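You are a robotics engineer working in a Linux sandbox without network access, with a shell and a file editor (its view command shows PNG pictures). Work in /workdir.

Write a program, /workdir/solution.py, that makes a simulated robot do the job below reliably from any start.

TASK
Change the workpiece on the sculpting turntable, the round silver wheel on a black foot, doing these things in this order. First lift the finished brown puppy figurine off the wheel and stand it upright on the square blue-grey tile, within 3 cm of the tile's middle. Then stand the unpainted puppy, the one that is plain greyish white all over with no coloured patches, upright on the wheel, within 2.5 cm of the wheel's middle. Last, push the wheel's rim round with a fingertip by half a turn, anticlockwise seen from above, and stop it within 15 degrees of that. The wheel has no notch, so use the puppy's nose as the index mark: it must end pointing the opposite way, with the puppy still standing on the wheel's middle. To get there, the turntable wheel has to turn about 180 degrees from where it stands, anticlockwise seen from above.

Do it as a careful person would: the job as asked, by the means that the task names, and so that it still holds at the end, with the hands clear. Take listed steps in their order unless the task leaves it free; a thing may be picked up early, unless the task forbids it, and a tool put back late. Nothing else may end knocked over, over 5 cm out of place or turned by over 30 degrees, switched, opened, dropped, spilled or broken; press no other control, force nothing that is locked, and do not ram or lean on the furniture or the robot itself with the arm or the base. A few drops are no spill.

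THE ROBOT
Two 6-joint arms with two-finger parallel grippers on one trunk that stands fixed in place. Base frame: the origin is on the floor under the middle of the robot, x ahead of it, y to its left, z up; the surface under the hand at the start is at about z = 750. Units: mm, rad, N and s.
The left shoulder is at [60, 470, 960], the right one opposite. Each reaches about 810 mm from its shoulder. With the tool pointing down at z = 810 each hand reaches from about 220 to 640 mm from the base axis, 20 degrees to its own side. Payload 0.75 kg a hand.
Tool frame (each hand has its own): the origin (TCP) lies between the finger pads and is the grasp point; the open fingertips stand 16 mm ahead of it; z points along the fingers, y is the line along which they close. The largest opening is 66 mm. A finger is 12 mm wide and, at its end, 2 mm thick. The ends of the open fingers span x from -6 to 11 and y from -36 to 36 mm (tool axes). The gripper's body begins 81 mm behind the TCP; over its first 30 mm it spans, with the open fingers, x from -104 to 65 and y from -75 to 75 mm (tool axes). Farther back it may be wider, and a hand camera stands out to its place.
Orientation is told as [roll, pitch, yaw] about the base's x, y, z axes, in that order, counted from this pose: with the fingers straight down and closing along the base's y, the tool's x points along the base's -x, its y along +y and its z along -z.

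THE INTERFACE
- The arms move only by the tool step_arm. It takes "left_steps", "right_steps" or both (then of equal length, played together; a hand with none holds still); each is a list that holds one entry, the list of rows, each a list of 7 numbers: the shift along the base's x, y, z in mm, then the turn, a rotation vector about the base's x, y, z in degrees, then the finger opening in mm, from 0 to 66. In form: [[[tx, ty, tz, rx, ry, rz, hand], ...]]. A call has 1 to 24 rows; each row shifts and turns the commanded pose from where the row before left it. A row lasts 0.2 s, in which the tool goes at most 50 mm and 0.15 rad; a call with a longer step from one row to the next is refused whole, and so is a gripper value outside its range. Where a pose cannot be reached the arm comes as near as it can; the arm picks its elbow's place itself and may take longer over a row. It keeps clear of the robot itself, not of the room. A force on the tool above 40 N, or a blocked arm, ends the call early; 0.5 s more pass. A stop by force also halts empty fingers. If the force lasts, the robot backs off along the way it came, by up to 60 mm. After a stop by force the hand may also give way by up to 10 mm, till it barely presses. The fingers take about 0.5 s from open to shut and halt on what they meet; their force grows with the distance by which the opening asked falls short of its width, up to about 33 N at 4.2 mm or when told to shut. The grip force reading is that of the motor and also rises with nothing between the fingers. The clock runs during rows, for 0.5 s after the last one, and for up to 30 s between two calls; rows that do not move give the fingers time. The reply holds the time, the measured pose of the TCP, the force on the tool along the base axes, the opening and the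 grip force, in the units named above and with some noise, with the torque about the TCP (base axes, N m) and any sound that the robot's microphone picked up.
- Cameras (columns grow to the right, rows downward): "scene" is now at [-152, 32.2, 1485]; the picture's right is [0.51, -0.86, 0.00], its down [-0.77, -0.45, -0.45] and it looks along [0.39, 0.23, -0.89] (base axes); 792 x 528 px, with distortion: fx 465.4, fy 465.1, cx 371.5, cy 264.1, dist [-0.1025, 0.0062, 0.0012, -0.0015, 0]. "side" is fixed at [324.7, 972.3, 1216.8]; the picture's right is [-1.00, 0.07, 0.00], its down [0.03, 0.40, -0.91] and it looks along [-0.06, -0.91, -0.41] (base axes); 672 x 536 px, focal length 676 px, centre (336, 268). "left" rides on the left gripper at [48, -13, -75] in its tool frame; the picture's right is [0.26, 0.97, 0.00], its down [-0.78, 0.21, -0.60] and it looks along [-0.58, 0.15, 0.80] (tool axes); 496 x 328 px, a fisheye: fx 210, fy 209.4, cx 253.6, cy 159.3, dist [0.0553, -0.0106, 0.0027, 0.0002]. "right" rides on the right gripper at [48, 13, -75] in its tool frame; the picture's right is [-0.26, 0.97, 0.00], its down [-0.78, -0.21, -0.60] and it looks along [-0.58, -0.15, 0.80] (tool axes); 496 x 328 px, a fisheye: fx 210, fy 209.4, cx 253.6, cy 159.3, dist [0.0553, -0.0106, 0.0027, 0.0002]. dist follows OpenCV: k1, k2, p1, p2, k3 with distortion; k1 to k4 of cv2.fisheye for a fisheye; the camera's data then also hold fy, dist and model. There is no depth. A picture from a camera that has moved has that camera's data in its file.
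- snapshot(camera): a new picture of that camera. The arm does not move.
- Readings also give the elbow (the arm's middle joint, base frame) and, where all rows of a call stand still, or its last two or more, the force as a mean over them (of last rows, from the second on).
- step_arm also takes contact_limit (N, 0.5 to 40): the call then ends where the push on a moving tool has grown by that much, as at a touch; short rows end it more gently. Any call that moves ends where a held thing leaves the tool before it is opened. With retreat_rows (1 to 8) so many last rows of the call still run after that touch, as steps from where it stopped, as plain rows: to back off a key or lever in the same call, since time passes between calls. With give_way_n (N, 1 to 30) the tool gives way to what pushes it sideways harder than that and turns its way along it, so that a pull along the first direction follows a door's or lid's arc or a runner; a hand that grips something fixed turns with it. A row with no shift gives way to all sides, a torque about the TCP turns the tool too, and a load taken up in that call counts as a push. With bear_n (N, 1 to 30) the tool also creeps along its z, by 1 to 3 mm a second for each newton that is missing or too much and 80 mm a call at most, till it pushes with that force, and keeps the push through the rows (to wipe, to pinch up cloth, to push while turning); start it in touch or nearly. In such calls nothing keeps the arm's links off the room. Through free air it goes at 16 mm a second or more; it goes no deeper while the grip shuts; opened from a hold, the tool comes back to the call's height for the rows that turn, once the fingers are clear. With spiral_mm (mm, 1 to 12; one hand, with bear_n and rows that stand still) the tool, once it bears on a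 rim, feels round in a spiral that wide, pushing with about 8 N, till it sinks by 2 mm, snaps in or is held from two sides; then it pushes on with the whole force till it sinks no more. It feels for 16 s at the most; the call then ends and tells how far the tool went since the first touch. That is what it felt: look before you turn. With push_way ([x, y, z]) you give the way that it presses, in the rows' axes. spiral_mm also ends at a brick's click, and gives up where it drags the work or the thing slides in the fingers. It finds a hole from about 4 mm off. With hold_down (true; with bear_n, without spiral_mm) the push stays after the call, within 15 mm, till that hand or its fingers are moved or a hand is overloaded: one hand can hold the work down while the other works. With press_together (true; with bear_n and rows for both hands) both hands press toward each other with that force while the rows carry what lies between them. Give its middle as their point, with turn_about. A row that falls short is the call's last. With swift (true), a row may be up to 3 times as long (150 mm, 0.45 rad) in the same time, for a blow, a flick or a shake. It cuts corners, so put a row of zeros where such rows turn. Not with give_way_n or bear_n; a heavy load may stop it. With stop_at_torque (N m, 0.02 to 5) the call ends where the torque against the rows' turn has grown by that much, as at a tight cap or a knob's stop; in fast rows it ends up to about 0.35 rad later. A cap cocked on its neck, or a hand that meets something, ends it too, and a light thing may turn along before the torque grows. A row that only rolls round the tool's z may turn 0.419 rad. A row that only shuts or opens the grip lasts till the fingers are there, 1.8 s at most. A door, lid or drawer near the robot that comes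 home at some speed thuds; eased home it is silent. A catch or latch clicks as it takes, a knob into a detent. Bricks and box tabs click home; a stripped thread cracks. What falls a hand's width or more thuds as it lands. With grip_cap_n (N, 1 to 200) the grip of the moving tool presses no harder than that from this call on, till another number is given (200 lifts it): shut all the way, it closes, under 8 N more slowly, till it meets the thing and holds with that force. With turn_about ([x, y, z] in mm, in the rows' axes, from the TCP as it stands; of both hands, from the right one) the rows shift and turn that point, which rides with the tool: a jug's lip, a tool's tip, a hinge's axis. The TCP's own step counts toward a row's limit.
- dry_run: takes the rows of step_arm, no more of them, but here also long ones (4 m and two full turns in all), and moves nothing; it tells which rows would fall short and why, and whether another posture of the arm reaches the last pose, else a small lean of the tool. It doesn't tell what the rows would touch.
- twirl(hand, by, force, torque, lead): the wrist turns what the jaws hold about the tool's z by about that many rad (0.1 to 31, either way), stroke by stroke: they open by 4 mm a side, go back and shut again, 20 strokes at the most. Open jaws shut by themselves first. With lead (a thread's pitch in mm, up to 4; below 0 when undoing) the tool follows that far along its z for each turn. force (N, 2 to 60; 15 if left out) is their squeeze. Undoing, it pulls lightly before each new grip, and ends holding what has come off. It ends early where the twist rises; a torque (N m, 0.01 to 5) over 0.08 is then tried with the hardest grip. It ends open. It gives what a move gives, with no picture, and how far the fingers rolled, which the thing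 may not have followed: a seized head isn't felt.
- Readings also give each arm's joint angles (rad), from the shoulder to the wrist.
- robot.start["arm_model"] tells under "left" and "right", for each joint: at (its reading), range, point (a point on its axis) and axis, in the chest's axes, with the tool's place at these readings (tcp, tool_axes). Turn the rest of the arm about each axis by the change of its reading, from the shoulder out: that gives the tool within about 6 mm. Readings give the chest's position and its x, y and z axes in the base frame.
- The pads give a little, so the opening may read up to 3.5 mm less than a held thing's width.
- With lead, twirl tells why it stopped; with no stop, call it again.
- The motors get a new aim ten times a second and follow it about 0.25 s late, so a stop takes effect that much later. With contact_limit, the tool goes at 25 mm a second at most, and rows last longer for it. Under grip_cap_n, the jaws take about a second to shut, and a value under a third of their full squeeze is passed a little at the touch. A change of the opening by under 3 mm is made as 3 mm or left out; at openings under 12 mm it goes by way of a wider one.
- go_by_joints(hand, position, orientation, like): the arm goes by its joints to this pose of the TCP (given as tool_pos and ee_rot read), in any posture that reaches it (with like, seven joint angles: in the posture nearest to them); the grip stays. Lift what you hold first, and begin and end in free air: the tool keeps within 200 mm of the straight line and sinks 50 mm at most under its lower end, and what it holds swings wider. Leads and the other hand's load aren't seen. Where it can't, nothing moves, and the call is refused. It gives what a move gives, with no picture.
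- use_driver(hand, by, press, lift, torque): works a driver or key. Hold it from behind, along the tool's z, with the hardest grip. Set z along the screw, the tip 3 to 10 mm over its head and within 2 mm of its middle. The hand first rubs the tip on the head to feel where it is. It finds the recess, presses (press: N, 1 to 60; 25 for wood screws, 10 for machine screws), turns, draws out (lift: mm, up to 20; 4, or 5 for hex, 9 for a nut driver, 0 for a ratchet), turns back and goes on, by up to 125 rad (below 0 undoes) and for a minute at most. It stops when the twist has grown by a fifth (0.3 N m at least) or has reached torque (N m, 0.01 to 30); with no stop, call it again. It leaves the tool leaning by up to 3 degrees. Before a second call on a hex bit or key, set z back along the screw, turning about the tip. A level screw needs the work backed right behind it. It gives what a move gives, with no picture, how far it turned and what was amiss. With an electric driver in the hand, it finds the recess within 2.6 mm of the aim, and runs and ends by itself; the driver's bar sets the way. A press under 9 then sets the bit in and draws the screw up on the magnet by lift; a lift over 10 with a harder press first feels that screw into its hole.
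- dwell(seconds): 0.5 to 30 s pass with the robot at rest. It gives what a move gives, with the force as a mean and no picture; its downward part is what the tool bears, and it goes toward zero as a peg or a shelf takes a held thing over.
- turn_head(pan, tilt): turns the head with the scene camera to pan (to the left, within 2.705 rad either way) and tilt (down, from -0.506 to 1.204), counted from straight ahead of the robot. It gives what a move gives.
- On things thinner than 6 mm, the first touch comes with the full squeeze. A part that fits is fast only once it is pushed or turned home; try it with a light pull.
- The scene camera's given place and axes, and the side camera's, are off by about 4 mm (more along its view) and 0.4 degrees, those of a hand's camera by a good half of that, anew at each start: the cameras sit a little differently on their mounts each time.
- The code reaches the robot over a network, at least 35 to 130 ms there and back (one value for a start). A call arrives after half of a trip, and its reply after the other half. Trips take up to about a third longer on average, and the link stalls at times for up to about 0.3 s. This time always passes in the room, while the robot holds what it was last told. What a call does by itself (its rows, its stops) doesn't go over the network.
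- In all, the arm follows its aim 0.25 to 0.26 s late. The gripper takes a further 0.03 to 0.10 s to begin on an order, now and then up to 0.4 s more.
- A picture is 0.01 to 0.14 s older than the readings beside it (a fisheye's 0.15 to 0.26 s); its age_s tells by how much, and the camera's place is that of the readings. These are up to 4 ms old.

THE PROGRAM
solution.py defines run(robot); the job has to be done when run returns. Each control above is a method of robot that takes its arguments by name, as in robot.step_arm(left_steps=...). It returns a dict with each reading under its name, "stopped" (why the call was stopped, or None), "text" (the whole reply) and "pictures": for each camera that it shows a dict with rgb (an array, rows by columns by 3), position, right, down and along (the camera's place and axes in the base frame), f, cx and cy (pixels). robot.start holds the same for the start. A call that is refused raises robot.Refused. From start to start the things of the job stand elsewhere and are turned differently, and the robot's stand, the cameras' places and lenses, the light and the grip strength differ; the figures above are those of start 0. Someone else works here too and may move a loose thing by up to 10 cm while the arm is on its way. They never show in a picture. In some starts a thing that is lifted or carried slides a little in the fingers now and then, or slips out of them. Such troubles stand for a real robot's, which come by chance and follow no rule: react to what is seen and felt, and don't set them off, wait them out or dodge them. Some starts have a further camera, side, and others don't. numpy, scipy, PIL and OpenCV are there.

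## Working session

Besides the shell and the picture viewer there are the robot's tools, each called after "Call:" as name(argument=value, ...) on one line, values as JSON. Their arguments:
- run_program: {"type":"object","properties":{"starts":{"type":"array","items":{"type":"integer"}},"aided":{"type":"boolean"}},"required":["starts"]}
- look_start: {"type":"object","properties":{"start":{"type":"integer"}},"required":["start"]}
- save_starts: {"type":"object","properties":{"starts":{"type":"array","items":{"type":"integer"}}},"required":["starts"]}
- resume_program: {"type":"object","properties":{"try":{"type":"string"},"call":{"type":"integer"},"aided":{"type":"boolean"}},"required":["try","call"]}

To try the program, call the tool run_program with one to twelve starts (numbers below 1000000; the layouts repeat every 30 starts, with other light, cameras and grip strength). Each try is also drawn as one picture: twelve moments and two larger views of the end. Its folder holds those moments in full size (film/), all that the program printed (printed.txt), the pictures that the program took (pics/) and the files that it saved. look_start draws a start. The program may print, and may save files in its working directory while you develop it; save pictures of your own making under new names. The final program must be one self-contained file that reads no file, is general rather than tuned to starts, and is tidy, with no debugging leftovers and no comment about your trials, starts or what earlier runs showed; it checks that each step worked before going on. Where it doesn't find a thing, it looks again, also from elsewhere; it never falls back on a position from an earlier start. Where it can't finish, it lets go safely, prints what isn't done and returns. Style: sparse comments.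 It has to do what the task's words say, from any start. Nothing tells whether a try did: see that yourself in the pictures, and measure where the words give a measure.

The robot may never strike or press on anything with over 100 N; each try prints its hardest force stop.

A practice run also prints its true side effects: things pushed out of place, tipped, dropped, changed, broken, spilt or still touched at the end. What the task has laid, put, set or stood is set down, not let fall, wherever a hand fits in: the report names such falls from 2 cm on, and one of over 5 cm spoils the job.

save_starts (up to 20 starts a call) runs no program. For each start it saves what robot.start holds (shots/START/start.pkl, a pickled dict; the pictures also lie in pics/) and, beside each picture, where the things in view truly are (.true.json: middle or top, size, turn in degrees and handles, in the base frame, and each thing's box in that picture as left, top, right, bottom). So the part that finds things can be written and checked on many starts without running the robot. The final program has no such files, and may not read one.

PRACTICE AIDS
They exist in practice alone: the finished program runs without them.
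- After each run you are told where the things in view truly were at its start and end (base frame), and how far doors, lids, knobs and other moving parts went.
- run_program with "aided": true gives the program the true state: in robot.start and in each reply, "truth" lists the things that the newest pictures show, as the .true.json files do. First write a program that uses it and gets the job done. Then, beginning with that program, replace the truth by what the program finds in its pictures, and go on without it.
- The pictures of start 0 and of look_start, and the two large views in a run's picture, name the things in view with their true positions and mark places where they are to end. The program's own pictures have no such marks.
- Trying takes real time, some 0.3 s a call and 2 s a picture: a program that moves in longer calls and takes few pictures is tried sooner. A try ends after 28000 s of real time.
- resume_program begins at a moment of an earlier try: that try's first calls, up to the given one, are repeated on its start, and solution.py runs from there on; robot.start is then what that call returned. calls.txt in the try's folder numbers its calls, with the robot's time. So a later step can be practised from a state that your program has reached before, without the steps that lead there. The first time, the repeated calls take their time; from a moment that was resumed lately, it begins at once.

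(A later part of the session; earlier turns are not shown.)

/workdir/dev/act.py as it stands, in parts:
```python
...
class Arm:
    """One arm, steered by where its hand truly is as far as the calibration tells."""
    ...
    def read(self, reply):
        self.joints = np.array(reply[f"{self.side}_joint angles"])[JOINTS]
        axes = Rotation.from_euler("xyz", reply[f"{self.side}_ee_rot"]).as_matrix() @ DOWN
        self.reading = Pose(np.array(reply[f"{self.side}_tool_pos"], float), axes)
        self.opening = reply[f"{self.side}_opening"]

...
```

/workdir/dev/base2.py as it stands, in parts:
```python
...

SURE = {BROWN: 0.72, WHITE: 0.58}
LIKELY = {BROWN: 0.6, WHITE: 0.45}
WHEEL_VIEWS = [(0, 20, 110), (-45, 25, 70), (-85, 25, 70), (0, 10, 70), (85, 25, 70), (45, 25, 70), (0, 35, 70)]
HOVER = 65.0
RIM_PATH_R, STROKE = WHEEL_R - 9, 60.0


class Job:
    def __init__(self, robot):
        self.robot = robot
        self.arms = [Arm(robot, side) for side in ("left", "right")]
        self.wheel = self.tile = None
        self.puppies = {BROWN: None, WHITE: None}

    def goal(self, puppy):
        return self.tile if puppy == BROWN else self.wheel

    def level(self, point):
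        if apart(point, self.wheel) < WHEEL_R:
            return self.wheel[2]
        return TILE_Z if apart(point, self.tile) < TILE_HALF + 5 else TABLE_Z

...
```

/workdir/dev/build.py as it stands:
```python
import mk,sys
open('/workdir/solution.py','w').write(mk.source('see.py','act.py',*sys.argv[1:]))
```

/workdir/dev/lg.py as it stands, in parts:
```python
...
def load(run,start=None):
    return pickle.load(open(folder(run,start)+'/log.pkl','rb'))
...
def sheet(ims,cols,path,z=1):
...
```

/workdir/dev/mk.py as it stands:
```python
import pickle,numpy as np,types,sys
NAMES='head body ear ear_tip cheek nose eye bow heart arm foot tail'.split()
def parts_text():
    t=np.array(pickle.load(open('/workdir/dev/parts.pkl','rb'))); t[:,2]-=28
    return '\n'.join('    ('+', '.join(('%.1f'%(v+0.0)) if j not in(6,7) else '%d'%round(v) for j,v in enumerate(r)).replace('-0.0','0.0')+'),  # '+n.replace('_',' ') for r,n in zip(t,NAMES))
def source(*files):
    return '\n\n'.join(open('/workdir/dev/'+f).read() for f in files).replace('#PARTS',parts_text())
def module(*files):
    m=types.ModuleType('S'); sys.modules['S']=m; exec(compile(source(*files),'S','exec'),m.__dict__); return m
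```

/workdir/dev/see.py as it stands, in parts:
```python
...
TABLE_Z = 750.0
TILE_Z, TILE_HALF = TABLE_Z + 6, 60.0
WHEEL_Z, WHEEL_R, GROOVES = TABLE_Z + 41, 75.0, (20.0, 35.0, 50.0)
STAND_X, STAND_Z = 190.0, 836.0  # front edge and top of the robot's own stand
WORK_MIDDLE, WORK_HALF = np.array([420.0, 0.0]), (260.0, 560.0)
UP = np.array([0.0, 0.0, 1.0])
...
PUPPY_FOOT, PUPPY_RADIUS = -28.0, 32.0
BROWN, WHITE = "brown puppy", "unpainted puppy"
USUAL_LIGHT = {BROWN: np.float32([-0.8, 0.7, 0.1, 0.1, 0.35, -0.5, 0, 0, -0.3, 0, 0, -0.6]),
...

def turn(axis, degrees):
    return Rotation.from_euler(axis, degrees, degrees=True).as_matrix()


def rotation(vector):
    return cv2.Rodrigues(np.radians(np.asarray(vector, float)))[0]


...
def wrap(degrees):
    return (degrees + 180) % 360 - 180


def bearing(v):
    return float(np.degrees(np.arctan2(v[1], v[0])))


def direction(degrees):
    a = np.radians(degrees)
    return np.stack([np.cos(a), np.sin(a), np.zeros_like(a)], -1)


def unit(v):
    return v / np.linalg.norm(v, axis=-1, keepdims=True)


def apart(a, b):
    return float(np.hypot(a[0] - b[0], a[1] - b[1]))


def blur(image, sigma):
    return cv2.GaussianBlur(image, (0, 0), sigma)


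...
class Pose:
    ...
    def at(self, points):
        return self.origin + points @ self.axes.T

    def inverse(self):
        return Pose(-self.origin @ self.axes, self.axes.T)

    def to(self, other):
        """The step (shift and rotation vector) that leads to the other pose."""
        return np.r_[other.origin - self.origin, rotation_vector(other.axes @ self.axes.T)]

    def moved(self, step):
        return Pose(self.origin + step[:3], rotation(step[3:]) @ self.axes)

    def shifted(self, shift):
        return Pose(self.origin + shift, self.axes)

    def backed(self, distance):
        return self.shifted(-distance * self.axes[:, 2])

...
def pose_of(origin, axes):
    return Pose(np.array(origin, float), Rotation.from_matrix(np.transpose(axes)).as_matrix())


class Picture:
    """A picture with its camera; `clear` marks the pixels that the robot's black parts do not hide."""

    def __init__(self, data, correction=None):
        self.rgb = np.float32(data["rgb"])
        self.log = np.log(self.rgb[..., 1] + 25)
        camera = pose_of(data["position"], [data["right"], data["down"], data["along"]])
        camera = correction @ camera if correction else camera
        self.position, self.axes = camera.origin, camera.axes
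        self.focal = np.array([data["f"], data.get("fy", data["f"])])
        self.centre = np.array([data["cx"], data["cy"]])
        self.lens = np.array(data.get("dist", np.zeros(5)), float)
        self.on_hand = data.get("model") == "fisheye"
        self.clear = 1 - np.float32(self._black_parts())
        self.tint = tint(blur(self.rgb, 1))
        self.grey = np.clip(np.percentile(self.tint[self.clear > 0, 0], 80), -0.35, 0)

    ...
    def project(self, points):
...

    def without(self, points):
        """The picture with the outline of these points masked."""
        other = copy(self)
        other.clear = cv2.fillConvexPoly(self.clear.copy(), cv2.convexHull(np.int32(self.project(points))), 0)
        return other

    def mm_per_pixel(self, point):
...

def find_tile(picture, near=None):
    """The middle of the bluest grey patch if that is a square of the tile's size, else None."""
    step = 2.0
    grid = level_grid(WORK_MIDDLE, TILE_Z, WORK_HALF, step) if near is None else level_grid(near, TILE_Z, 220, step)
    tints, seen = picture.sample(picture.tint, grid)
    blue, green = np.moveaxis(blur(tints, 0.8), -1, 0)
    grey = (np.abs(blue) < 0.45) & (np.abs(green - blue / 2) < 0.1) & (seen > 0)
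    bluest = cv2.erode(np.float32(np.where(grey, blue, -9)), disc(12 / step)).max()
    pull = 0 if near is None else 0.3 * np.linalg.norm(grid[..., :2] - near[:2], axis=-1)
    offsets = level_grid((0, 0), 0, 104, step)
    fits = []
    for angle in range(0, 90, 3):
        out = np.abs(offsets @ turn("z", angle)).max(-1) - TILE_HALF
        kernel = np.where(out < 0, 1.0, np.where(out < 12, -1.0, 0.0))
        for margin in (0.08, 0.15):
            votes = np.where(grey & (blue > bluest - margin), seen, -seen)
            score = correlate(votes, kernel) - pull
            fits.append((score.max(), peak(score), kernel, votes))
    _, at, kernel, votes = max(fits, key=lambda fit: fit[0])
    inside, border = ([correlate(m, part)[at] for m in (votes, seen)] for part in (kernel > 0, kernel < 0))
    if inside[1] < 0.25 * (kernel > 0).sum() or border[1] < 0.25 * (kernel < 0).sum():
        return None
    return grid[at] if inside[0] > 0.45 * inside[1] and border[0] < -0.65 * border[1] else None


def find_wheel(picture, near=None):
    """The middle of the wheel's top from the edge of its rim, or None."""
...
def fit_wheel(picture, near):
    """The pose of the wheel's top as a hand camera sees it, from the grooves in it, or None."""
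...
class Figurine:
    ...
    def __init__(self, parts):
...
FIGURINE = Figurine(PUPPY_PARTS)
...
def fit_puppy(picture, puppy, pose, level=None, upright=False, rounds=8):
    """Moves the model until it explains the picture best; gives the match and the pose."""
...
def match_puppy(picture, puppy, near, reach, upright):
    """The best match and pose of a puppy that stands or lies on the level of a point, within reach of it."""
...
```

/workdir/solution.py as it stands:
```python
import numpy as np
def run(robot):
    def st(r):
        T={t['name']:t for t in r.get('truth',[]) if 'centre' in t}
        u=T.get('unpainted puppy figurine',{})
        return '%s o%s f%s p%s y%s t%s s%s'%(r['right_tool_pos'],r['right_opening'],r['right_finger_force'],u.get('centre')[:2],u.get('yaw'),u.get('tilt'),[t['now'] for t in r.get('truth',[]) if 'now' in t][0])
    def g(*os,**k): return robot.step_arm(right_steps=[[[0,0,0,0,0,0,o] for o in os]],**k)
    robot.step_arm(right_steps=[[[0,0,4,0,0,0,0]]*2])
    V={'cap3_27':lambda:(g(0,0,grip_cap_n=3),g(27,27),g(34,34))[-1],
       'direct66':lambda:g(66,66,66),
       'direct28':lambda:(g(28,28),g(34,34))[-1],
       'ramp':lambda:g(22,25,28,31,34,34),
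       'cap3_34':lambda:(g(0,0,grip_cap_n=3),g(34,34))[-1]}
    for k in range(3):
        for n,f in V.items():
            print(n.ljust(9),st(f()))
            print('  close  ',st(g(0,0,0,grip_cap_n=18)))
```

View /workdir/dev/a.png

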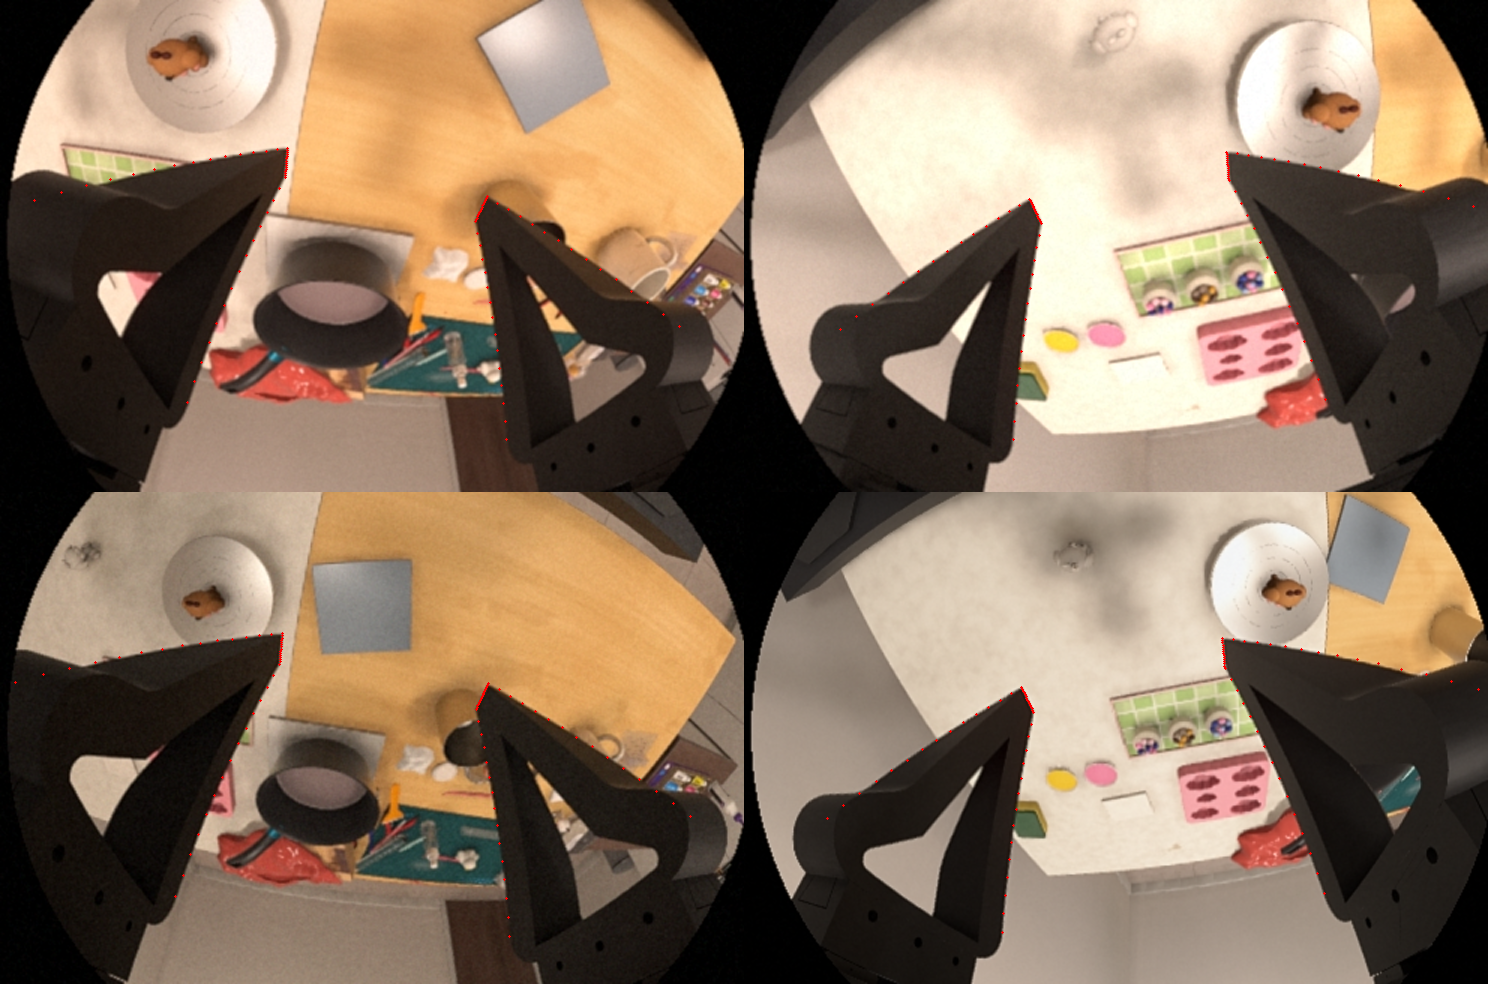

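```bash
cd /workdir/dev; cp see.py see_v1.py; cp act.py act_v1.py; python - <<'E'
s=open('see.py').read()
s=s.replace('''    def __init__(self, data, correction=None):
        self.rgb = np.float32(data["rgb"])
        self.log = np.log(self.rgb[..., 1] + 25)
        camera = pose_of(data["position"], [data["right"], data["down"], data["along"]])
        camera = correction @ camera if correction else camera
''','''    def __init__(self, data, camera=None):
        self.rgb = np.float32(data["rgb"])
        self.log = np.log(self.rgb[..., 1] + 25)
        camera = camera or camera_pose(data)
''')
s=s.replace('''class Picture:''','''def camera_pose(data):
    return pose_of(data["position"], [data["right"], data["down"], data["along"]])


class Picture:''')
s=s.replace("self.on_hand","self.fisheye")
s=s.replace('''    def without(self, points):
        """The picture with the outline of these points masked."""
        other = copy(self)
        other.clear = cv2.fillConvexPoly(self.clear.copy(), cv2.convexHull(np.int32(self.project(points))), 0)
        return other
''','''    def masked(self, points, clear=0):
        """The picture with the outline of these points marked as hidden, or as clear."""
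        hull = cv2.convexHull(np.int32(np.round(self.project(points))))
        other = copy(self)
        other.clear = cv2.polylines(cv2.fillConvexPoly(self.clear.copy(), hull, clear), [hull], True, clear, 5)
        return other
''')
s=s.replace('''def find_tile(''','''def finger_outlines(opening):
    """Points along the edges of the two fingers, in the tool frame."""
    corners = FINGER + [0, opening / 2, 0]
    edges = np.linspace(corners[:-1], corners[1:], 13, axis=1)
    return np.array([edges, edges * [1, -1, 1]])


def fit_mount(data, mount, opening):
    """The hand camera's pose in the tool frame, shifted until the fingers' edges lie where it shows them."""
    picture = Picture(data, mount)
    bright = picture.rgb.max(-1)
    image = blur(np.minimum(bright / np.percentile(bright, 90), 0.6), 0.8)
    outlines = finger_outlines(opening)
    edges = outlines[:, :, 3:-2]
    inward = 0.7 * unit(outlines.mean((1, 2), keepdims=True) - edges)
    along = unit(outlines[:, :, -1:] - outlines[:, :, :1])
    inward = np.cross(along, edges - mount.origin) * np.sign((np.cross(along, edges - mount.origin) * inward).sum(-1))[..., None]
    inward = 0.7 * unit(inward)
    shift = np.zeros(3)
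    for step in (1.0, 0.25):
        shifts = shift + step * (np.indices((17, 17, 17)).reshape(3, -1).T - 8)
        outer, inner = (cv2.remap(image, np.float32(picture.project((edges + side * inward).reshape(-1, 3) - shifts[:, None])),
                                  None, cv2.INTER_LINEAR) for side in (-1, 1))
        shift = shifts[np.argmax((outer - inner).sum(1))]
    return mount.shifted(shift)


def find_tile(''')
s=s.replace('''BROWN, WHITE =''','''FINGER = np.array([(-23.2, 5.5, -50), (0.2, -1, 14), (9.6, -0.4, 15.3), (20.6, 29.3, -45)])
BROWN, WHITE =''',1)
open('see.py','w').write(s)
E
cat > t15.py <<'E'
import sys,lg,mk,numpy as np,cv2,time
S=mk.module('see.py','act.py')
np.set_printoptions(precision=1,suppress=True,linewidth=220)
class R: pass
for s in (0,4,6,7):
  st,L=lg.load(7,s); r=R(); r.start=st
  for sd in ('left','right'):
    a=S.Arm(r,sd); m0=a.reading.inverse()@S.camera_pose(st['pictures'][sd])
    out=[S.fit_mount(st['pictures'][sd],m0,a.opening).origin]; t0=time.time()
    for i,(n,_,k,rep) in enumerate(L[:135]):
        if n=='step_arm': a.read(rep)
        if n=='snapshot' and k['camera']==sd and len(out)<11:
            out.append(S.fit_mount(rep['pictures'][sd],m0,a.opening).origin)
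    print(s,sd,m0.origin,*np.array(out)-out[0]*np.r_[0,np.ones(len(out)-1)][:,None],'%.1f'%(time.time()-t0))
E
python t15.py
```

```text
0 left [ 47.1 -12.5 -74. ] [ 47.4 -13.2 -72.7] [ 0.  -0.2  0. ] [-0.2  0.   0.5] [ 0.  -0.2  0. ] [ 0.  -0.2  0. ] [ 0.  -0.2  0.2] [ 0.  -0.2  0. ] [ 0.  -0.2  0. ] [-0.2  0.   0.5] [-0.2 -0.2  0.2] [-0.2  0.   0.2] 0.7
0 right [ 48.7  13.5 -73.8] [ 49.7  11.  -73.5] [ 0.  -0.2  0. ] [ 0.   0.  -0.2] [ 0.   0.  -0.2] [ 0.  -0.2  0. ] [0. 0. 0.] [ 0.  -0.2  0.2] [ 0.  -0.2  0. ] [-0.5 -0.2  1. ] [-0.2 -0.2  0.8] [-0.5 -0.2  0.8] 0.7
4 left [ 48.2 -12.9 -74. ] [ 49.7 -12.6 -75.5] [0. 0. 0.] [-0.2  0.   0.2] [0.  0.  0.2] [ 0.   0.  -0.2] [ 0.   0.  -0.2] [0. 0. 0.] [ 0.   0.  -0.2] [-0.5  0.   0.8] [-0.5  0.   0.5] [-0.2  0.   0. ] 0.7
4 right [ 47.2  11.5 -73.9] [ 46.9  12.5 -72.4] [ 0.   0.  -0.2] [0. 0. 0.] [0. 0. 0.] [ 0.   0.  -0.2] [0. 0. 0.] [0. 0. 0.] [ 0.   0.  -0.2] [-0.2  0.   0.5] [-0.2  0.   0.5] [-0.2  0.   0.2] 0.7
6 left [ 48.  -13.  -74.3] [ 46.5 -13.  -70.6] [0.  0.  0.2] [0.  0.  0.2] [0.  0.  0.2] [0.  0.  0.2] [0.  0.  0.2] [0.  0.  0.2] [0. 0. 0.] [-0.2  0.   0.5] [-0.2  0.   0.5] [-0.2  0.   0.2] 0.5
6 right [ 47.4  11.7 -74.2] [ 50.2  14.5 -77.9] [ 0.2  0.  -0.5] [ 0.2  0.2 -0.5] [ 0.2  0.2 -0.5] [0. 0. 0.] [ 0.2  0.2 -0.2] [0.2 0.  0. ] [ 0.2  0.2 -0.5] [ 0.   0.2 -0.2] [0.  0.2 0. ] [ 0.   0.2 -0.2] 0.5
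7 left [ 47.2 -12.5 -73.9] [ 44.7 -11.3 -73.4] [0. 0. 0.] [0.  0.  0.2] [0.  0.  0.2] [0.  0.  0.2] [ 0.   0.  -0.2] [0.  0.  0.2] [0. 0. 0.] [-0.2  0.   0.5] [-0.2  0.   0.5] [-0.2  0.   0.2] 0.6
7 right [ 48.1  13.2 -74.2] [ 45.9  10.4 -73.7] [0. 0. 0.] [0. 0. 0.] [0.  0.  0.2] [0. 0. 0.] [0. 0. 0.] [0.  0.  0.2] [ 0.2  0.  -0.2] [-0.2  0.   0.5] [-0.2  0.   0.8] [-0.2  0.   0.8] 0.6
```

```bash
cd /workdir/dev; python - <<'E'
s=open('see.py').read()
a=s.index('    outlines = finger_outlines(opening)\n    edges = outlines'); b=s.index('    shift = np.zeros(3)')
s=s[:a]+'''    edges = finger_outlines(opening)[:, :, 3:-2]
    across = 0.7 * unit(np.cross(np.gradient(edges, axis=2), edges - mount.origin))
    across[1] *= -1
'''+s[b:]
a=s.index('        outer, inner = (cv2.remap'); b=s.index('    return mount.shifted(shift)')
s=s[:a]+'''        sides = (picture.project((edges + side * across).reshape(-1, 3) - shifts[:, None]) for side in (1, -1))
        outer, inner = (cv2.remap(image, np.float32(uv), None, cv2.INTER_LINEAR) for uv in sides)
        shift = shifts[np.argmax((outer - inner).sum(1))]
'''+s[b:]
open('see.py','w').write(s)
E
python t15.py | head -2 | cut -c1-150
```

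```text
0 left [ 47.1 -12.5 -74. ] [ 47.4 -13.2 -72.7] [ 0.  -0.2  0. ] [-0.2  0.   0.5] [ 0.  -0.2  0. ] [ 0.  -0.2  0. ] [ 0.  -0.2  0.2] [ 0.  -0.2  0. ] [
0 right [ 48.7  13.5 -73.8] [ 49.7  11.  -73.5] [ 0.  -0.2  0. ] [ 0.   0.  -0.2] [ 0.   0.  -0.2] [ 0.  -0.2  0. ] [0. 0. 0.] [ 0.  -0.2  0.2] [ 0.  
```

```bash
cd /workdir/dev; cat > act.py <<'E'
class Unfinished(Exception):
    """The job cannot go on."""


class Setback(Exception):
    """A step went wrong and is to be tried again."""


def leaning(yaw, lean):
    """Tool axes with the fingers leaning from straight down toward that bearing, closing across it."""
    return turn("yz", [-lean, yaw]) @ DOWN


def standing(point, heading):
    return Pose(point - PUPPY_FOOT * UP, turn("z", heading))


class Arm:
    """One arm, steered by where its hand truly is as far as the calibration tells."""

    def __init__(self, robot, side):
        self.robot, self.side = robot, side
        model = robot.start["arm_model"][side]
        chest = pose_of(robot.start["chest position"], robot.start["chest axes"])
        self.rest, points, axes = (np.array(model[key])[JOINTS] for key in ("at", "point", "axis"))
        self.points, self.axes = chest.at(points), unit(axes) @ chest.axes.T
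        self.tool = chest @ pose_of(model["tcp"], model["tool_axes"])
        self.shoulder = self.points[1]
        self.offsets, self.calibrated, self.grip = np.zeros(6), False, OPEN
        self.read(robot.start)
        self.aim = self.reading
        data = robot.start["pictures"][side]
        self.mount = fit_mount(data, self.reading.inverse() @ camera_pose(data), self.opening)

    def read(self, reply):
        self.joints = np.array(reply[f"{self.side}_joint angles"])[JOINTS]
        axes = Rotation.from_euler("xyz", reply[f"{self.side}_ee_rot"]).as_matrix() @ DOWN
        self.reading = Pose(np.array(reply[f"{self.side}_tool_pos"], float), axes)
        self.opening = reply[f"{self.side}_opening"]

    def forward(self, joints):
        pose = self.tool
        for point, axis, angle in reversed(list(zip(self.points, self.axes, np.degrees(joints - self.rest)))):
            spin = rotation(axis * angle)
            pose = Pose(point - spin @ point, spin) @ pose
        return pose

    def inverse(self, pose):
        upper, fore = np.linalg.norm(self.points[[2, 4]] - self.points[[1, 2]], axis=1)

        def triangle(tool):
            w = tool.backed(WRIST).origin - self.shoulder
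            d = min(np.linalg.norm(w), upper + fore - 1)
            rise = np.arcsin(unit(w)[2]) + np.arccos((upper ** 2 + d ** 2 - fore ** 2) / (2 * upper * d))
            elbow = np.arccos((upper ** 2 + fore ** 2 - d ** 2) / (2 * upper * fore))
            return np.array([np.arctan2(w[1], w[0]), rise, elbow])

        arm = self.rest[:3] + triangle(self.tool) - triangle(pose)
        straight = self.forward(np.r_[arm, 0, 0, 0])
        return np.r_[arm, Rotation.from_matrix(straight.axes.T @ pose.axes).as_euler("ZYZ") * [-1, 1, -1]]

    def within_reach(self, pose):
        """The pose drawn in toward the shoulder as far as needed."""
        w = pose.backed(WRIST).origin - self.shoulder
        excess = np.hypot(w[0], w[1]) - np.sqrt(REACH ** 2 - w[2] ** 2)
        return pose.shifted(-max(excess, 0) * direction(bearing(w)))

    def outward(self, point):
        return bearing(point - self.shoulder)

    def strain(self, pose):
        """How awkward the pose is for this arm; infinite where it cannot take it."""
        stretch = np.linalg.norm(pose.backed(WRIST).origin - self.shoulder)
        if not 180 < stretch < REACH + 6:
            return np.inf
        roll, bend, spin = np.abs(np.degrees(self.inverse(pose)[3:]))
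        if roll > 120 or spin > 160 or not 18 < bend < 118:
            return np.inf
        return (max(stretch - 545, 0) / 12) ** 2 + (roll / 45) ** 2 + (spin / 60) ** 2 + (max(40 - bend, 0) / 8) ** 2

    def motion(self, joints, change):
        """How the hand moves when the joints turn on by these angles."""
        return self.forward(joints + change) @ self.forward(joints).inverse()

    @property
    def pose(self):
        return self.motion(self.joints, self.offsets) @ self.reading

    def picture(self):
        """The hand camera's picture. The fingers are masked by their shape: what they hold looks as dark."""
        hand = self.pose
        picture = Picture(self.robot.snapshot(camera=self.side)["pictures"][self.side], hand @ self.mount)
        picture = picture.masked(hand.at(BETWEEN_FINGERS), clear=1)
        for finger in finger_outlines(self.opening):
            picture = picture.masked(hand.at(finger))
        return picture

    def fit_offsets(self, sightings, wheel):
        """Fits the joints' offsets so that all sightings show one level wheel; gives its middle and the worst miss."""
        def misses(x):
            tops = [self.motion(joints, x[:6]) @ top for joints, top in sightings]
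            each = [np.r_[top.origin - [*x[6:], WHEEL_Z], 1.5 * np.degrees(top.axes[:2, 2])] for top in tops]
            return np.r_[np.ravel(each), 0.6 * x[:6] / LIKELY_OFFSETS, 0.1 * (x[6:] - wheel[:2])]

        fit = least_squares(misses, np.r_[self.offsets, wheel[:2]])
        self.offsets = fit.x[:6]
        return np.r_[fit.x[6:], WHEEL_Z], np.abs(fit.fun[:-8]).max()

    def play(self, aims, speed=25.0, **options):
        """Moves the aim through these poses at so many mm a row, then lets the arm come to rest."""
        rows = []
        for aim in aims:
            step = self.aim.to(aim)
            count = int(max(np.linalg.norm(step[:3]) / speed, np.linalg.norm(step[3:]) / 8)) + 1
            rows += [[*map(float, step / count), self.grip]] * count
            self.aim = aim
        rows += [[0.0] * 6 + [self.grip]] * 2
        for first in range(0, len(rows), 24):
            reply = self.robot.step_arm(**{f"{self.side}_steps": [rows[first:first + 24]]}, **options)
            self.read(reply)
            if reply["stopped"] or "out of reach" in reply["text"]:
                self.aim = self.reading
                raise Setback(reply["stopped"] or "a pose was out of reach")

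    def set_grip(self, opening, force=GRIP_N):
        self.grip = float(opening)
        self.play([self.aim], grip_cap_n=force)

    def reach(self, target, tolerance=1.5, speed=20.0):
        """Goes straight to the target and takes up what the soft joints fall short."""
        for _ in range(5):
            miss = self.pose.to(target)
            if 0 < miss[2] < 3:
                miss[2] = 0
            if np.linalg.norm(miss[:3]) < tolerance and np.linalg.norm(miss[3:]) < tolerance:
                return
            self.play([self.aim.moved(miss)], speed)

    def raised(self, pose, height):
        """The pose lifted by the shoulder joint alone; its friction then cannot make the hand drag sideways."""
        return self.motion(self.joints, np.array([0, -height / apart(pose.origin, self.shoulder), 0, 0, 0, 0])) @ pose

    def lift(self, height):
        self.play([self.raised(self.aim, height)], 12)

    def rise(self, height):
        for _ in range(3):
            missing = height - self.pose.origin[2]
            if missing > 8:
                self.play([self.aim.shifted(UP * (missing + 10))], 40)

    def aloft(self, pose, height):
        """The pose, no lower than the height and with the hand's body above all that is on the table."""
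        height = max(height, CLUTTER_Z - (HAND_BODY @ pose.axes[2]).min())
        return self.within_reach(pose.shifted(UP * max(height - pose.origin[2], 0)))

    def travel(self, target, height=CLEAR_Z, tolerance=4.0):
        """Goes up to the height, across with the wrist turning the way that its joints allow, and down."""
        target = self.within_reach(target)
        step = self.pose.to(target)
        if np.linalg.norm(step[:2]) > 25 or np.linalg.norm(step[3:]) > 20:
            self.rise(self.aloft(self.pose, height).origin[2])
            start, end = self.pose, self.aloft(target, height)
            first, last = self.inverse(start), self.inverse(end)
            count = int(max(np.linalg.norm(end.origin - start.origin) / 24, np.abs(last - first).max() / 0.1)) + 2
            aims = []
            for share in np.arange(1, count + 1) / count:
                axes = self.forward(first + share * (last - first)).axes
                pose = self.aloft(Pose(start.origin + share * (end.origin - start.origin) + 8 * UP, axes), height)
                aims.append(self.forward(self.inverse(pose) - self.offsets))
            self.play(aims, 40)
        self.reach(target, tolerance)

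    def touch_down(self, target):
        """Sinks in small steps toward the target until the hand stays behind its aim, resting on something."""
        self.reach(self.raised(target, 12), 2.5, speed=10)
        behind = -SHOULDER_PLAY
        for _ in range(40):
            height = self.pose.origin[2] - target.origin[2]
            self.lift(-2)
            sunk = height - (self.pose.origin[2] - target.origin[2])
            behind = 0 if sunk > 1 else behind + 2 - sunk
            if behind > (5 if height < 4 else 11):
                return
            if height < -12:
                break
        raise Setback("the hand met no surface")

    def let_go(self, opening):
        """Eases the press and the grip first, so that the fingers do not flick what they hold."""
        self.lift(0.6 * SHOULDER_PLAY)
        self.set_grip(0, force=3)
        self.set_grip(min(self.opening + 5, opening))
        self.set_grip(opening)
        self.lift(SHOULDER_PLAY + 8)

    def park(self):
        self.rise(CLEAR_Z)
        self.grip = OPEN
        self.travel(Pose(self.shoulder + [270, -0.1 * self.shoulder[1], 25], DOWN), tolerance=25)


class Job:
    def __init__(self, robot):
        self.robot = robot
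        self.arms = [Arm(robot, side) for side in ("left", "right")]
        self.wheel = self.tile = None
        self.puppies = {BROWN: None, WHITE: None}
        self.turned = 0.0  # how far the wheel has gone round
        self.first_nose = None  # where the nose pointed before that
        self.mark = None  # at the last look: the turn, the nose, the wheel's middle as the puppy sees it

    def goal(self, puppy):
        return self.tile if puppy == BROWN else self.wheel

    def level(self, point):
        if apart(point, self.wheel) < WHEEL_R:
            return self.wheel[2]
        return TILE_Z if apart(point, self.tile) < TILE_HALF + 5 else TABLE_Z

    def heading_error(self, puppy, heading):
        """Once it has stood on the wheel, the unpainted puppy must keep in step with it."""
        if puppy == BROWN or self.first_nose is None:
            return 0.0
        return abs(wrap(heading - self.first_nose - self.turned))

    def at_goal(self, puppy):
        pose = self.puppies[puppy]
        if pose is None or pose.tilt > 10 or self.heading_error(puppy, pose.heading) > 10:
            return False
        return apart(pose.origin, self.goal(puppy)) < (18 if puppy == BROWN else 14)

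    # Looking

    def views(self):
        """Pictures of the table, first by the head and then from above by each hand."""
        for arm in self.arms:
            arm.park()
        for pan, tilt in ((0, 0.92), (0.3, 1.0), (-0.3, 1.0)):
            self.robot.turn_head(pan=pan, tilt=tilt)
            yield Picture(self.robot.snapshot(camera="scene")["pictures"]["scene"])
        for arm in self.arms:
            for x, share in ((290, 0.7), (290, 0.15), (420, 0.3), (420, 0.8)):
                above = np.array([x, share * arm.shoulder[1], CLEAR_Z + 50])
                arm.travel(Pose(above, leaning(0.5 * arm.outward(above), 0)), tolerance=15)
                yield arm.picture()
            arm.park()

    def survey(self):
        """Finds the wheel, the tile and both puppies afresh."""
        wheel = tile = None
        missing = [BROWN, WHITE]
        for picture in self.views():
            wheel = find_wheel(picture) if wheel is None else wheel
            tile = find_tile(picture) if tile is None else tile
            if wheel is None or tile is None:
                continue
            self.wheel, self.tile = wheel, tile
            for puppy in list(missing):
                last = self.puppies[puppy]
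                pose = last and self.search(picture, puppy, last.origin, 45)
                pose = pose or self.search(picture, puppy, WORK_MIDDLE, WORK_HALF)
                if pose:
                    self.puppies[puppy] = pose
                    missing.remove(puppy)
            if not missing:
                return self.read_mark()
        lost = "wheel" if wheel is None else "tile" if tile is None else missing[0]
        raise Unfinished(f"the {lost} is nowhere to be seen")

    def search(self, picture, puppy, near, reach):
        """The pose of a puppy that stands or lies within reach of a point, or None."""
        best, found = LIKELY[puppy], None
        areas = [(np.r_[near[:2], TABLE_Z], reach)]
        if np.all(np.abs(near[:2] - self.wheel[:2]) < np.add(reach, WHEEL_R)):
            areas.insert(0, (self.wheel, WHEEL_R))
        for upright in (True, False):
            for middle, half in areas:
                _, pose = match_puppy(picture, puppy, middle, half, upright)
                if pose and abs(self.level(pose.origin) - middle[2]) < 10:
                    match, pose = fit_puppy(picture, puppy, pose, self.level(pose.origin), upright)
                    if match > best:
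                        best, found = match, pose
                if best > SURE[puppy]:
                    return found
        return found

    def watch(self, picture, puppy):
        """Updates a puppy's pose from a close picture."""
        last = self.puppies[puppy]
        match, pose = fit_puppy(picture, puppy, last, self.level(last.origin), last.tilt < 10)
        pose = pose if match > SURE[puppy] else self.search(picture, puppy, last.origin, 45)
        if pose is None:
            raise Setback(f"the {puppy} is not where it was")
        self.puppies[puppy] = pose
        return pose

    def read_mark(self):
        """Takes the wheel's turn from the nose, unless the puppy has shifted on the wheel since the last look."""
        pose = self.puppies[WHITE]
        if pose.tilt > 10 or apart(pose.origin, self.wheel) > WHEEL_R:
            self.mark = None
            return
        middle = pose.inverse().at(self.wheel)
        if self.mark and apart(middle, self.mark[2]) < 7:
            self.turned = self.mark[0] + wrap(pose.heading - self.mark[1])
        if self.first_nose is None and self.at_goal(BROWN):
            self.first_nose = pose.heading
        self.mark = self.turned, pose.heading, middle

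    def sight_wheel(self, picture):
        top = fit_wheel(picture, self.wheel)
        if top is None:
            near = find_wheel(picture, self.wheel)
            top = None if near is None else fit_wheel(picture, near)
        return top

    def sight_goal(self, picture, puppy):
        """Updates the goal from a close picture; False if that does not show it."""
        if puppy == BROWN:
            tile = find_tile(picture, self.tile)
            self.tile = self.tile if tile is None else tile
            return tile is not None
        top = self.sight_wheel(picture)
        self.wheel = top.origin if top else self.wheel
        return bool(top)

    def over_wheel(self, arm, yaw=0, lean=20, distance=70):
        return Pose(self.wheel + 35 * UP, leaning(arm.outward(self.wheel) + yaw, lean)).backed(distance)

    def take_up(self, arm):
        """Gives the arm the room and, once, calibrates it on the wheel, which it sees from several sides."""
        for other in self.arms:
            if other is not arm:
                other.park()
        if arm.calibrated:
            return
        sightings, told = [], self.wheel
        for view in WHEEL_VIEWS:
            arm.travel(self.over_wheel(arm, *view), tolerance=12)
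            top = self.sight_wheel(arm.picture())
            if top:
                sightings.append((arm.joints, arm.reading @ arm.pose.inverse() @ top))
                self.wheel, miss = arm.fit_offsets(sightings, told)
                if miss > 5 or apart(self.wheel, told) > 25:
                    break
        else:
            arm.calibrated = len(sightings) >= 4
        if not arm.calibrated:
            arm.offsets = np.zeros(6)
            raise Setback("the views of the wheel do not agree")

    # Planning

    def crowding(self, hand, puppy, opening):
        """How near the hand comes to the table, the stand, the wheel and the other puppy; infinite at a touch."""
        posts = [(self.wheel, WHEEL_R, self.wheel[2])]
        posts += [(pose.origin, 26, pose.origin[2] + 30) for name, pose in self.puppies.items() if name != puppy]
        cost = 0
        for points, least, wanted in ((finger_outlines(opening).reshape(-1, 3), 0, 12), (HAND_BODY, 3, 30)):
            x, y, z = hand.at(points).T
            gaps = [z - TABLE_Z, np.maximum(x - STAND_X, z - STAND_Z)]
            gaps += [np.maximum(np.hypot(x - at[0], y - at[1]) - radius, z - top) for at, radius, top in posts]
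            gap = np.min(gaps)
            cost += np.inf if gap < least else 30 * (max(wanted - gap, 0) / (wanted - least)) ** 2
        return cost

    def pose_cost(self, arm, hand, puppy, opening):
        cost = self.crowding(hand, puppy, opening)
        if cost < np.inf:
            lean = np.degrees(np.arcsin(-hand.axes[2, 0]))
            cost += arm.strain(hand) + ((lean - 20) / 15) ** 2
        return cost

    def grasps(self, puppy):
        """Ways to take the head between the pads: the hand's pose, the opening and a cost."""
        pose = self.puppies[puppy]
        head = pose.at(FIGURINE.centres[0])
        yaws = pose.heading + np.arange(0, 360, 90) if pose.tilt < 10 else bearing(pose.axes[:, 2]) + np.array([0, 180])
        for yaw in yaws:
            by_ears = abs(direction(yaw + 90) @ pose.axes[:, 1])
            opening = AJAR + (OPEN - AJAR) * by_ears
            for lean in range(-30, 56, 5):
                axes = leaning(yaw, lean)
                hand = Pose(head - axes @ PAD, axes)
                low = self.level(head) + 4 - hand.at(finger_outlines(opening))[..., 2].min()
                yield hand.backed(max(low, 0) / np.cos(np.radians(lean))), opening, 25 * by_ears

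    def placing(self, arm, puppy, held):
        """The cost and the heading of the best way to stand the puppy, held like this, on its goal."""
        options = []
        for heading in (self.first_nose or 0) + self.turned + np.arange(0, 360, 15):
            hand = standing(self.goal(puppy), heading) @ held.inverse()
            options.append((self.pose_cost(arm, hand, puppy, OPEN) + 5 * self.heading_error(puppy, heading), heading))
        return min(options)

    def plan(self, puppy):
        """The arm, the hand's pose and the opening for taking the puppy to its goal."""
        options = []
        for arm in self.arms:
            for hand, opening, cost in self.grasps(puppy):
                cost += self.pose_cost(arm, hand, puppy, opening)
                if cost < np.inf:
                    cost += self.placing(arm, puppy, hand.inverse() @ self.puppies[puppy])[0]
                    near = np.linalg.norm(arm.pose.to(hand.backed(HOVER))) < 25
                    options.append((cost - 3 * near, arm, hand, opening))
        cost, *plan = min(options, key=lambda option: option[0], default=(np.inf,))
        if cost == np.inf:
            raise Unfinished(f"no hand can take the {puppy} from where it is")
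        return plan

    # Doing

    def pick(self, puppy):
        """Grips the puppy; gives the arm and the puppy's pose in its hand."""
        seen = False
        for _ in range(5):
            arm, hand, opening = self.plan(puppy)
            if seen and np.linalg.norm(arm.pose.to(arm.within_reach(hand.backed(HOVER)))) < 25:
                break
            self.take_up(arm)
            arm.grip = opening
            arm.travel(hand.backed(HOVER))
            seen = self.watch(arm.picture(), puppy)
        else:
            raise Setback(f"the {puppy} keeps changing its place")
        grasp = self.puppies[puppy].inverse() @ hand
        for distance in (35, 0):
            arm.reach((self.puppies[puppy] @ grasp).backed(distance))
            before = self.puppies[puppy]
            if np.linalg.norm(before.to(self.watch(arm.picture(), puppy))) > 12:
                raise Setback(f"the {puppy} has been moved")
        arm.reach(self.puppies[puppy] @ grasp)
        held = arm.pose.inverse() @ self.puppies[puppy]
        arm.set_grip(0)
        return arm, held

    def hold(self, arm, puppy, picture, held):
        """The puppy's pose in the hand now, for it may have slid."""
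        if arm.opening < EMPTY:
            raise Setback(f"the {puppy} is not in the hand")
        match, pose = fit_puppy(picture, puppy, arm.pose @ held, rounds=12)
        return arm.pose.inverse() @ pose if match > LIKELY[puppy] - 0.1 else held

    def carry(self, arm, puppy, held):
        """Brings the puppy over its goal; gives its pose in the hand and the pose in which it is to stand."""
        arm.lift(SHOULDER_PLAY + 12)
        arm.rise(CARRY_Z)
        held = self.hold(arm, puppy, arm.picture(), held)
        extra = 0
        for _ in range(6):
            cost, heading = self.placing(arm, puppy, held)
            if cost == np.inf:
                raise Setback(f"the {puppy} cannot be stood on its goal like this")
            goal = self.goal(puppy)
            hand = standing(goal, heading) @ held.inverse()
            arm.travel(hand.shifted(UP * (CARRY_Z - hand.origin[2] + extra)), CARRY_Z)
            picture = arm.picture()
            held = self.hold(arm, puppy, picture, held)
            if not self.sight_goal(picture.masked((arm.pose @ held).at(FIGURINE.skin)), puppy):
                extra += 45
            elif apart(goal, self.goal(puppy)) < 20:
                return held, standing(self.goal(puppy), heading)
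            else:
                extra = 0
        raise Setback(f"the goal of the {puppy} is not where it was")

    def set_down(self, arm, puppy, held, pose):
        arm.travel((pose @ held.inverse()).shifted(22 * UP), CARRY_Z, 3)
        held = self.hold(arm, puppy, arm.picture(), held)
        arm.touch_down(pose @ held.inverse())
        self.puppies[puppy] = pose
        arm.let_go(OPEN)

    def transfer(self, puppy):
        self.mark = None
        arm, held = self.pick(puppy)
        try:
            self.set_down(arm, puppy, *self.carry(arm, puppy, held))
        except Setback:
            if arm.grip == 0 and arm.opening > EMPTY:
                arm.rise(CARRY_Z)
                self.set_down(arm, puppy, held, self.puppies[puppy])
            raise

    def stroke(self, arm, angle):
        """Pushes the rim round with the shut fingers' tip, ending on the side that faces the shoulder."""
        outward = arm.outward(self.wheel)
        axes = leaning(outward, 20)
        sweep = angle + STROKE_LAG * np.sign(angle)
        tips = self.wheel - RIM_PATH_R * direction(outward + np.linspace(-sweep, 0, int(abs(sweep) / 5) + 2))
        path = [Pose(tip - axes @ FINGERTIP, axes) for tip in tips]
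        arm.reach(path[0].shifted(UP * (CLEAR_Z - 15 - path[0].origin[2])), 6)
        arm.set_grip(0)
        arm.reach(path[0].shifted(25 * UP), 6)
        arm.touch_down(path[0])
        start = arm.aim
        arm.play([start.moved(path[0].to(pose)) for pose in path[1:]])
        self.turned += angle
        arm.lift(SHOULDER_PLAY + 20)
        arm.rise(CLEAR_Z - 15)

    def turn_wheel(self):
        arm = min(self.arms, key=lambda arm: apart(arm.shoulder, self.wheel))
        self.take_up(arm)
        for _ in range(8):
            arm.grip = OPEN
            arm.travel(self.over_wheel(arm))
            picture = arm.picture()
            if not self.sight_goal(picture, WHITE):
                raise Setback("the wheel is not where it was")
            self.watch(picture, WHITE)
            self.read_mark()
            left = HALF_TURN - self.turned
            if abs(left) < 4 or not self.at_goal(WHITE):
                return
            self.stroke(arm, left / np.ceil(abs(left) / LONGEST_STROKE))
        raise Unfinished("the wheel does not follow the finger")

    def to_do(self):
        """The steps that are not done, in their order."""
        steps = [("stand the brown puppy on the tile", self.at_goal(BROWN), lambda: self.transfer(BROWN)),
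                 ("stand the unpainted puppy on the wheel", self.at_goal(WHITE), lambda: self.transfer(WHITE)),
                 ("push the wheel round by half a turn", abs(HALF_TURN - self.turned) < 8, self.turn_wheel)]
        return [(name, step) for name, done, step in steps if not done]

    def run(self):
        try:
            for _ in range(16):
                try:
                    self.survey()
                    if not self.to_do():
                        return print("Done.")
                    self.to_do()[0][1]()
                except (Setback, self.robot.Refused) as setback:
                    print(f"Looking again: {setback}")
            raise Unfinished("too many setbacks")
        except Unfinished as reason:
            print(f"Stopped, as {reason}. Not done: {'; '.join(name for name, _ in self.to_do())}.")


def run(robot):
    Job(robot).run()
E
python - <<'E'
s=open('see.py').read()
s=s.replace('''FINGER = np.array([(-23.2, 5.5, -50), (0.2, -1, 14), (9.6, -0.4, 15.3), (20.6, 29.3, -45)])
''','')
s=s.replace('''

def turn(axis''','''SURE = {BROWN: 0.72, WHITE: 0.58}
LIKELY = {BROWN: 0.6, WHITE: 0.45}

# The arm. Points of the hand are in the tool frame, the corners of a finger from its inner face.
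DOWN = np.diag([-1.0, 1.0, -1.0])
JOINTS = [0, 1, 3, 4, 5, 6]
LIKELY_OFFSETS = np.radians([1.2, 1.2, 1.2, 3, 3, 3])
WRIST, REACH = 200.0, 578.0
SHOULDER_PLAY = 26.0  # how far the aim can reverse up or down before the hand follows
OPEN, AJAR, EMPTY, GRIP_N = 66.0, 54.0, 12.0, 18.0
FINGER = np.array([(-23.2, 5.5, -50), (0.2, -1, 14), (9.6, -0.4, 15.3), (20.6, 29.3, -45)])
PAD, FINGERTIP = np.array([3.0, 0.0, -1.0]), np.array([9.0, 0.0, 16.0])
BETWEEN_FINGERS = np.array([(x, y, z) for x in (-32, 32) for y in (-22, 22) for z in (-22, 55)])
HAND_BODY = np.array([(x, y, z) for x in (-104, -60, -20, 20, 65) for y in (-75, -37, 0, 37, 75) for z in (-81, -111)])

CLUTTER_Z, CLEAR_Z, CARRY_Z, HOVER = TABLE_Z + 130, WHEEL_Z + 105, WHEEL_Z + 68, 65.0
WHEEL_VIEWS = [(0, 20, 110), (-45, 25, 70), (-85, 25, 70), (0, 10, 70), (85, 25, 70), (45, 25, 70), (0, 35, 70)]
HALF_TURN, LONGEST_STROKE, STROKE_LAG, RIM_PATH_R = 180.0, 70.0, 4.0, WHEEL_R - 8


def turn(axis''',1)
open('see.py','w').write(s)
E
cat > dbg.py <<'E'
import pickle, traceback, time
np.set_printoptions(precision=1, suppress=True, linewidth=250)
LOG, TRUTH, OUT, NOTES, PICS = [], {}, [], [], []
class Spy:
    def __init__(s, robot):
        s.r = robot; s.start = robot.start; s.Refused = robot.Refused; s.note(robot.start)
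    def note(s, r):
        for t in r.get('truth', []):
            if 'centre' in t: TRUTH[t['name']] = t
            if 'now' in t and 'wheel' in t['name']: TRUTH['spin'] = t['now']
    def __getattr__(s, name):
        def call(**k):
            r = getattr(s.r, name)(**k); s.note(r); LOG.append((name, '', k, r))
            if r.get('stopped'): say('   STOP', r['stopped'])
            return r
        return call
_print = print
def say(*a): OUT.append(' '.join(['[%d]' % len(LOG), *map(str, a)]))
def print(*a): say('>>>', *a); NOTES.append('[%d] ' % len(LOG) + ' '.join(map(str, a)))
def tp(puppy): return TRUTH.get(puppy + ' figurine')
def cmp(puppy, pose):
    t = tp(puppy)
    if pose is None: return 'None, true %s' % (t and (t['centre'], t['yaw'], t['tilt']),)
    if t is None: return '%s h %.0f tilt %.0f' % (pose.origin, pose.heading, pose.tilt)
    return 'true %s tilt %s err %s dh %.1f mytilt %.1f' % (t['centre'], t['tilt'], pose.at(np.array([0, 0, -2.4])) - t['centre'], wrap(pose.heading - t['yaw'] + 90), pose.tilt)
def spy(cls, name, after):
    f = getattr(cls, name) if cls else globals()[name]
    def g(*a, **k):
        try: r = f(*a, **k)
        except Exception as e:
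            say('  !', name, type(e).__name__, e); raise
        after(r, *a, **k); return r
    setattr(cls, name, g) if cls else globals().__setitem__(name, g)
LAST = {'m': []}
def ms():
    m = LAST['m']; LAST['m'] = []
    return 'm %.2f' % m[0] + ('..%.2f(%d)' % (max(m), len(m)) if len(m) > 1 else '') if m else ''
spy(None, 'fit_puppy', lambda r, *a, **k: LAST['m'].append(r[0]))
def werr(j): 
    t = TRUTH.get('turntable wheel'); u = TRUTH.get('grey work tile')
    return 'wheel err %s tile err %s spin %s turned %.1f' % (t and j.wheel - t['centre'] - [0, 0, 5], u and j.tile - u['centre'] - [0, 0, 3], TRUTH.get('spin'), j.turned) if t else 'wheel %s tile %s turned %.1f' % (j.wheel, j.tile, j.turned)
spy(Job, 'survey', lambda r, j: say('survey', ms(), 'cpu %.0f' % time.process_time(), werr(j), *['\n      %s %s' % (q[0], cmp(q, j.puppies[q])) for q in j.puppies]))
spy(Arm, 'fit_offsets', lambda r, a, s, w: LAST.update(cal=(a.side, len(s), np.degrees(a.offsets), a.mount.origin, 'miss', round(r[1], 1))))
spy(Arm, 'picture', lambda r, a: PICS.append((len(LOG), a.side, (a.pose.origin, a.pose.axes), (a.mount.origin, a.mount.axes), a.opening)))
spy(Job, 'take_up', lambda r, j, a: 'cal' in LAST and say('cal', *LAST.pop('cal'), werr(j)))
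spy(Job, 'watch', lambda r, j, pic, p: say('watch', p[0], ms(), cmp(p, r)))
spy(Job, 'hold', lambda r, j, a, p, pic, h: say('hold', p[0], ms(), 'open', a.opening, 'chg', h.to(r), 'head', r.at(FIGURINE.centres[0]), cmp(p, a.pose @ r)))
spy(Job, 'sight_goal', lambda r, j, pic, p: say('goal', r, werr(j)))
def hs(h): return '%s yaw %d lean %d' % (h.origin, wrap(bearing(h.axes[:, 1]) - 90), round(np.degrees(np.arcsin(-h.axes[2, 0]))))
spy(Job, 'plan', lambda r, j, p: say('plan', r[0].side, hs(r[1]), round(r[2])))
spy(Job, 'pick', lambda r, j, p: say('picked', 'head', r[1].at(FIGURINE.centres[0]), 'open', r[0].opening, cmp(p, j.puppies[p]), 'spin', TRUTH.get('spin')))
spy(Job, 'set_down', lambda r, j, a, p, *k: say('set', cmp(p, j.puppies[p]), 'spin', TRUTH.get('spin')))
spy(Job, 'stroke', lambda r, j, a, angle, *k: say('stroke %.1f' % angle, 'spin', TRUTH.get('spin'), 'F', LOG[-3][3].get(a.side + '_contact_force')))
_td = Arm.touch_down
def td(s, target):
    n = len(LOG)
    try: return _td(s, target)
    finally:
        z = np.array([l[3][s.side + '_tool_pos'][2] for l in LOG[n:]]); z += s.pose.origin[2] - target.origin[2] - z[-1]
        say('touch', s.pose.to(target)[:2], 'z', z, 'Fz', np.array([l[3][s.side + '_contact_force'][2] for l in LOG[n:]])[-5:], 'spin', TRUTH.get('spin'))
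Arm.touch_down = td
_run = run
def run(robot):
    try: _run(Spy(robot))
    except Exception: print(traceback.format_exc())
    say('cpu %.0f' % time.process_time())
    open('debug.txt', 'w').write('\n'.join(OUT) + '\n'); _print(*NOTES[-6:], sep='\n')
    pickle.dump((robot.start, LOG), open('log.pkl', 'wb')); pickle.dump(PICS, open('pics.pkl', 'wb'))
E
python build.py dbg.py; cat > t16.py <<'E'
import sys,lg,mk,numpy as np,cv2,time
S=mk.module('see.py','act.py')
np.set_printoptions(precision=1,suppress=True,linewidth=220)
class R:
    def snapshot(s,camera): return s.rep
ims=[]
for s,calls in ((4,(32,36,39)),(1,(82,86,92)),(0,(37,48,101))):
    st,L=lg.load(7,s); r=R(); r.start=st
    arms={sd:S.Arm(r,sd) for sd in ('left','right')}
    for i,(n,_,k,rep) in enumerate(L[:135]):
        if n=='step_arm': [a.read(rep) for a in arms.values()]
        if i+1 in calls:
            r.rep=rep; p=arms[k['camera']].picture()
            im=p.rgb.copy(); im[p.clear<.5]=im[p.clear<.5]*.6+[0,0,100]; ims.append(im)
lg.sheet(ims,3,'a.png')
E
python t16.py
```

```text
Traceback (most recent call last):
  File "/workdir/dev/t16.py", line 13, in <module>
    r.rep=rep; p=arms[k['camera']].picture()
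                 ~~~~~~~~~~~~~~~~~~~~~~~~~^^
  File "S", line 603, in picture
  File "S", line 202, in masked
cv2.error: OpenCV(4.12.0) /io/opencv/modules/imgproc/src/convhull.cpp:143: error: (-215:Assertion failed) total >= 0 && (depth == CV_32F || depth == CV_32S) in function 'convexHull'
```

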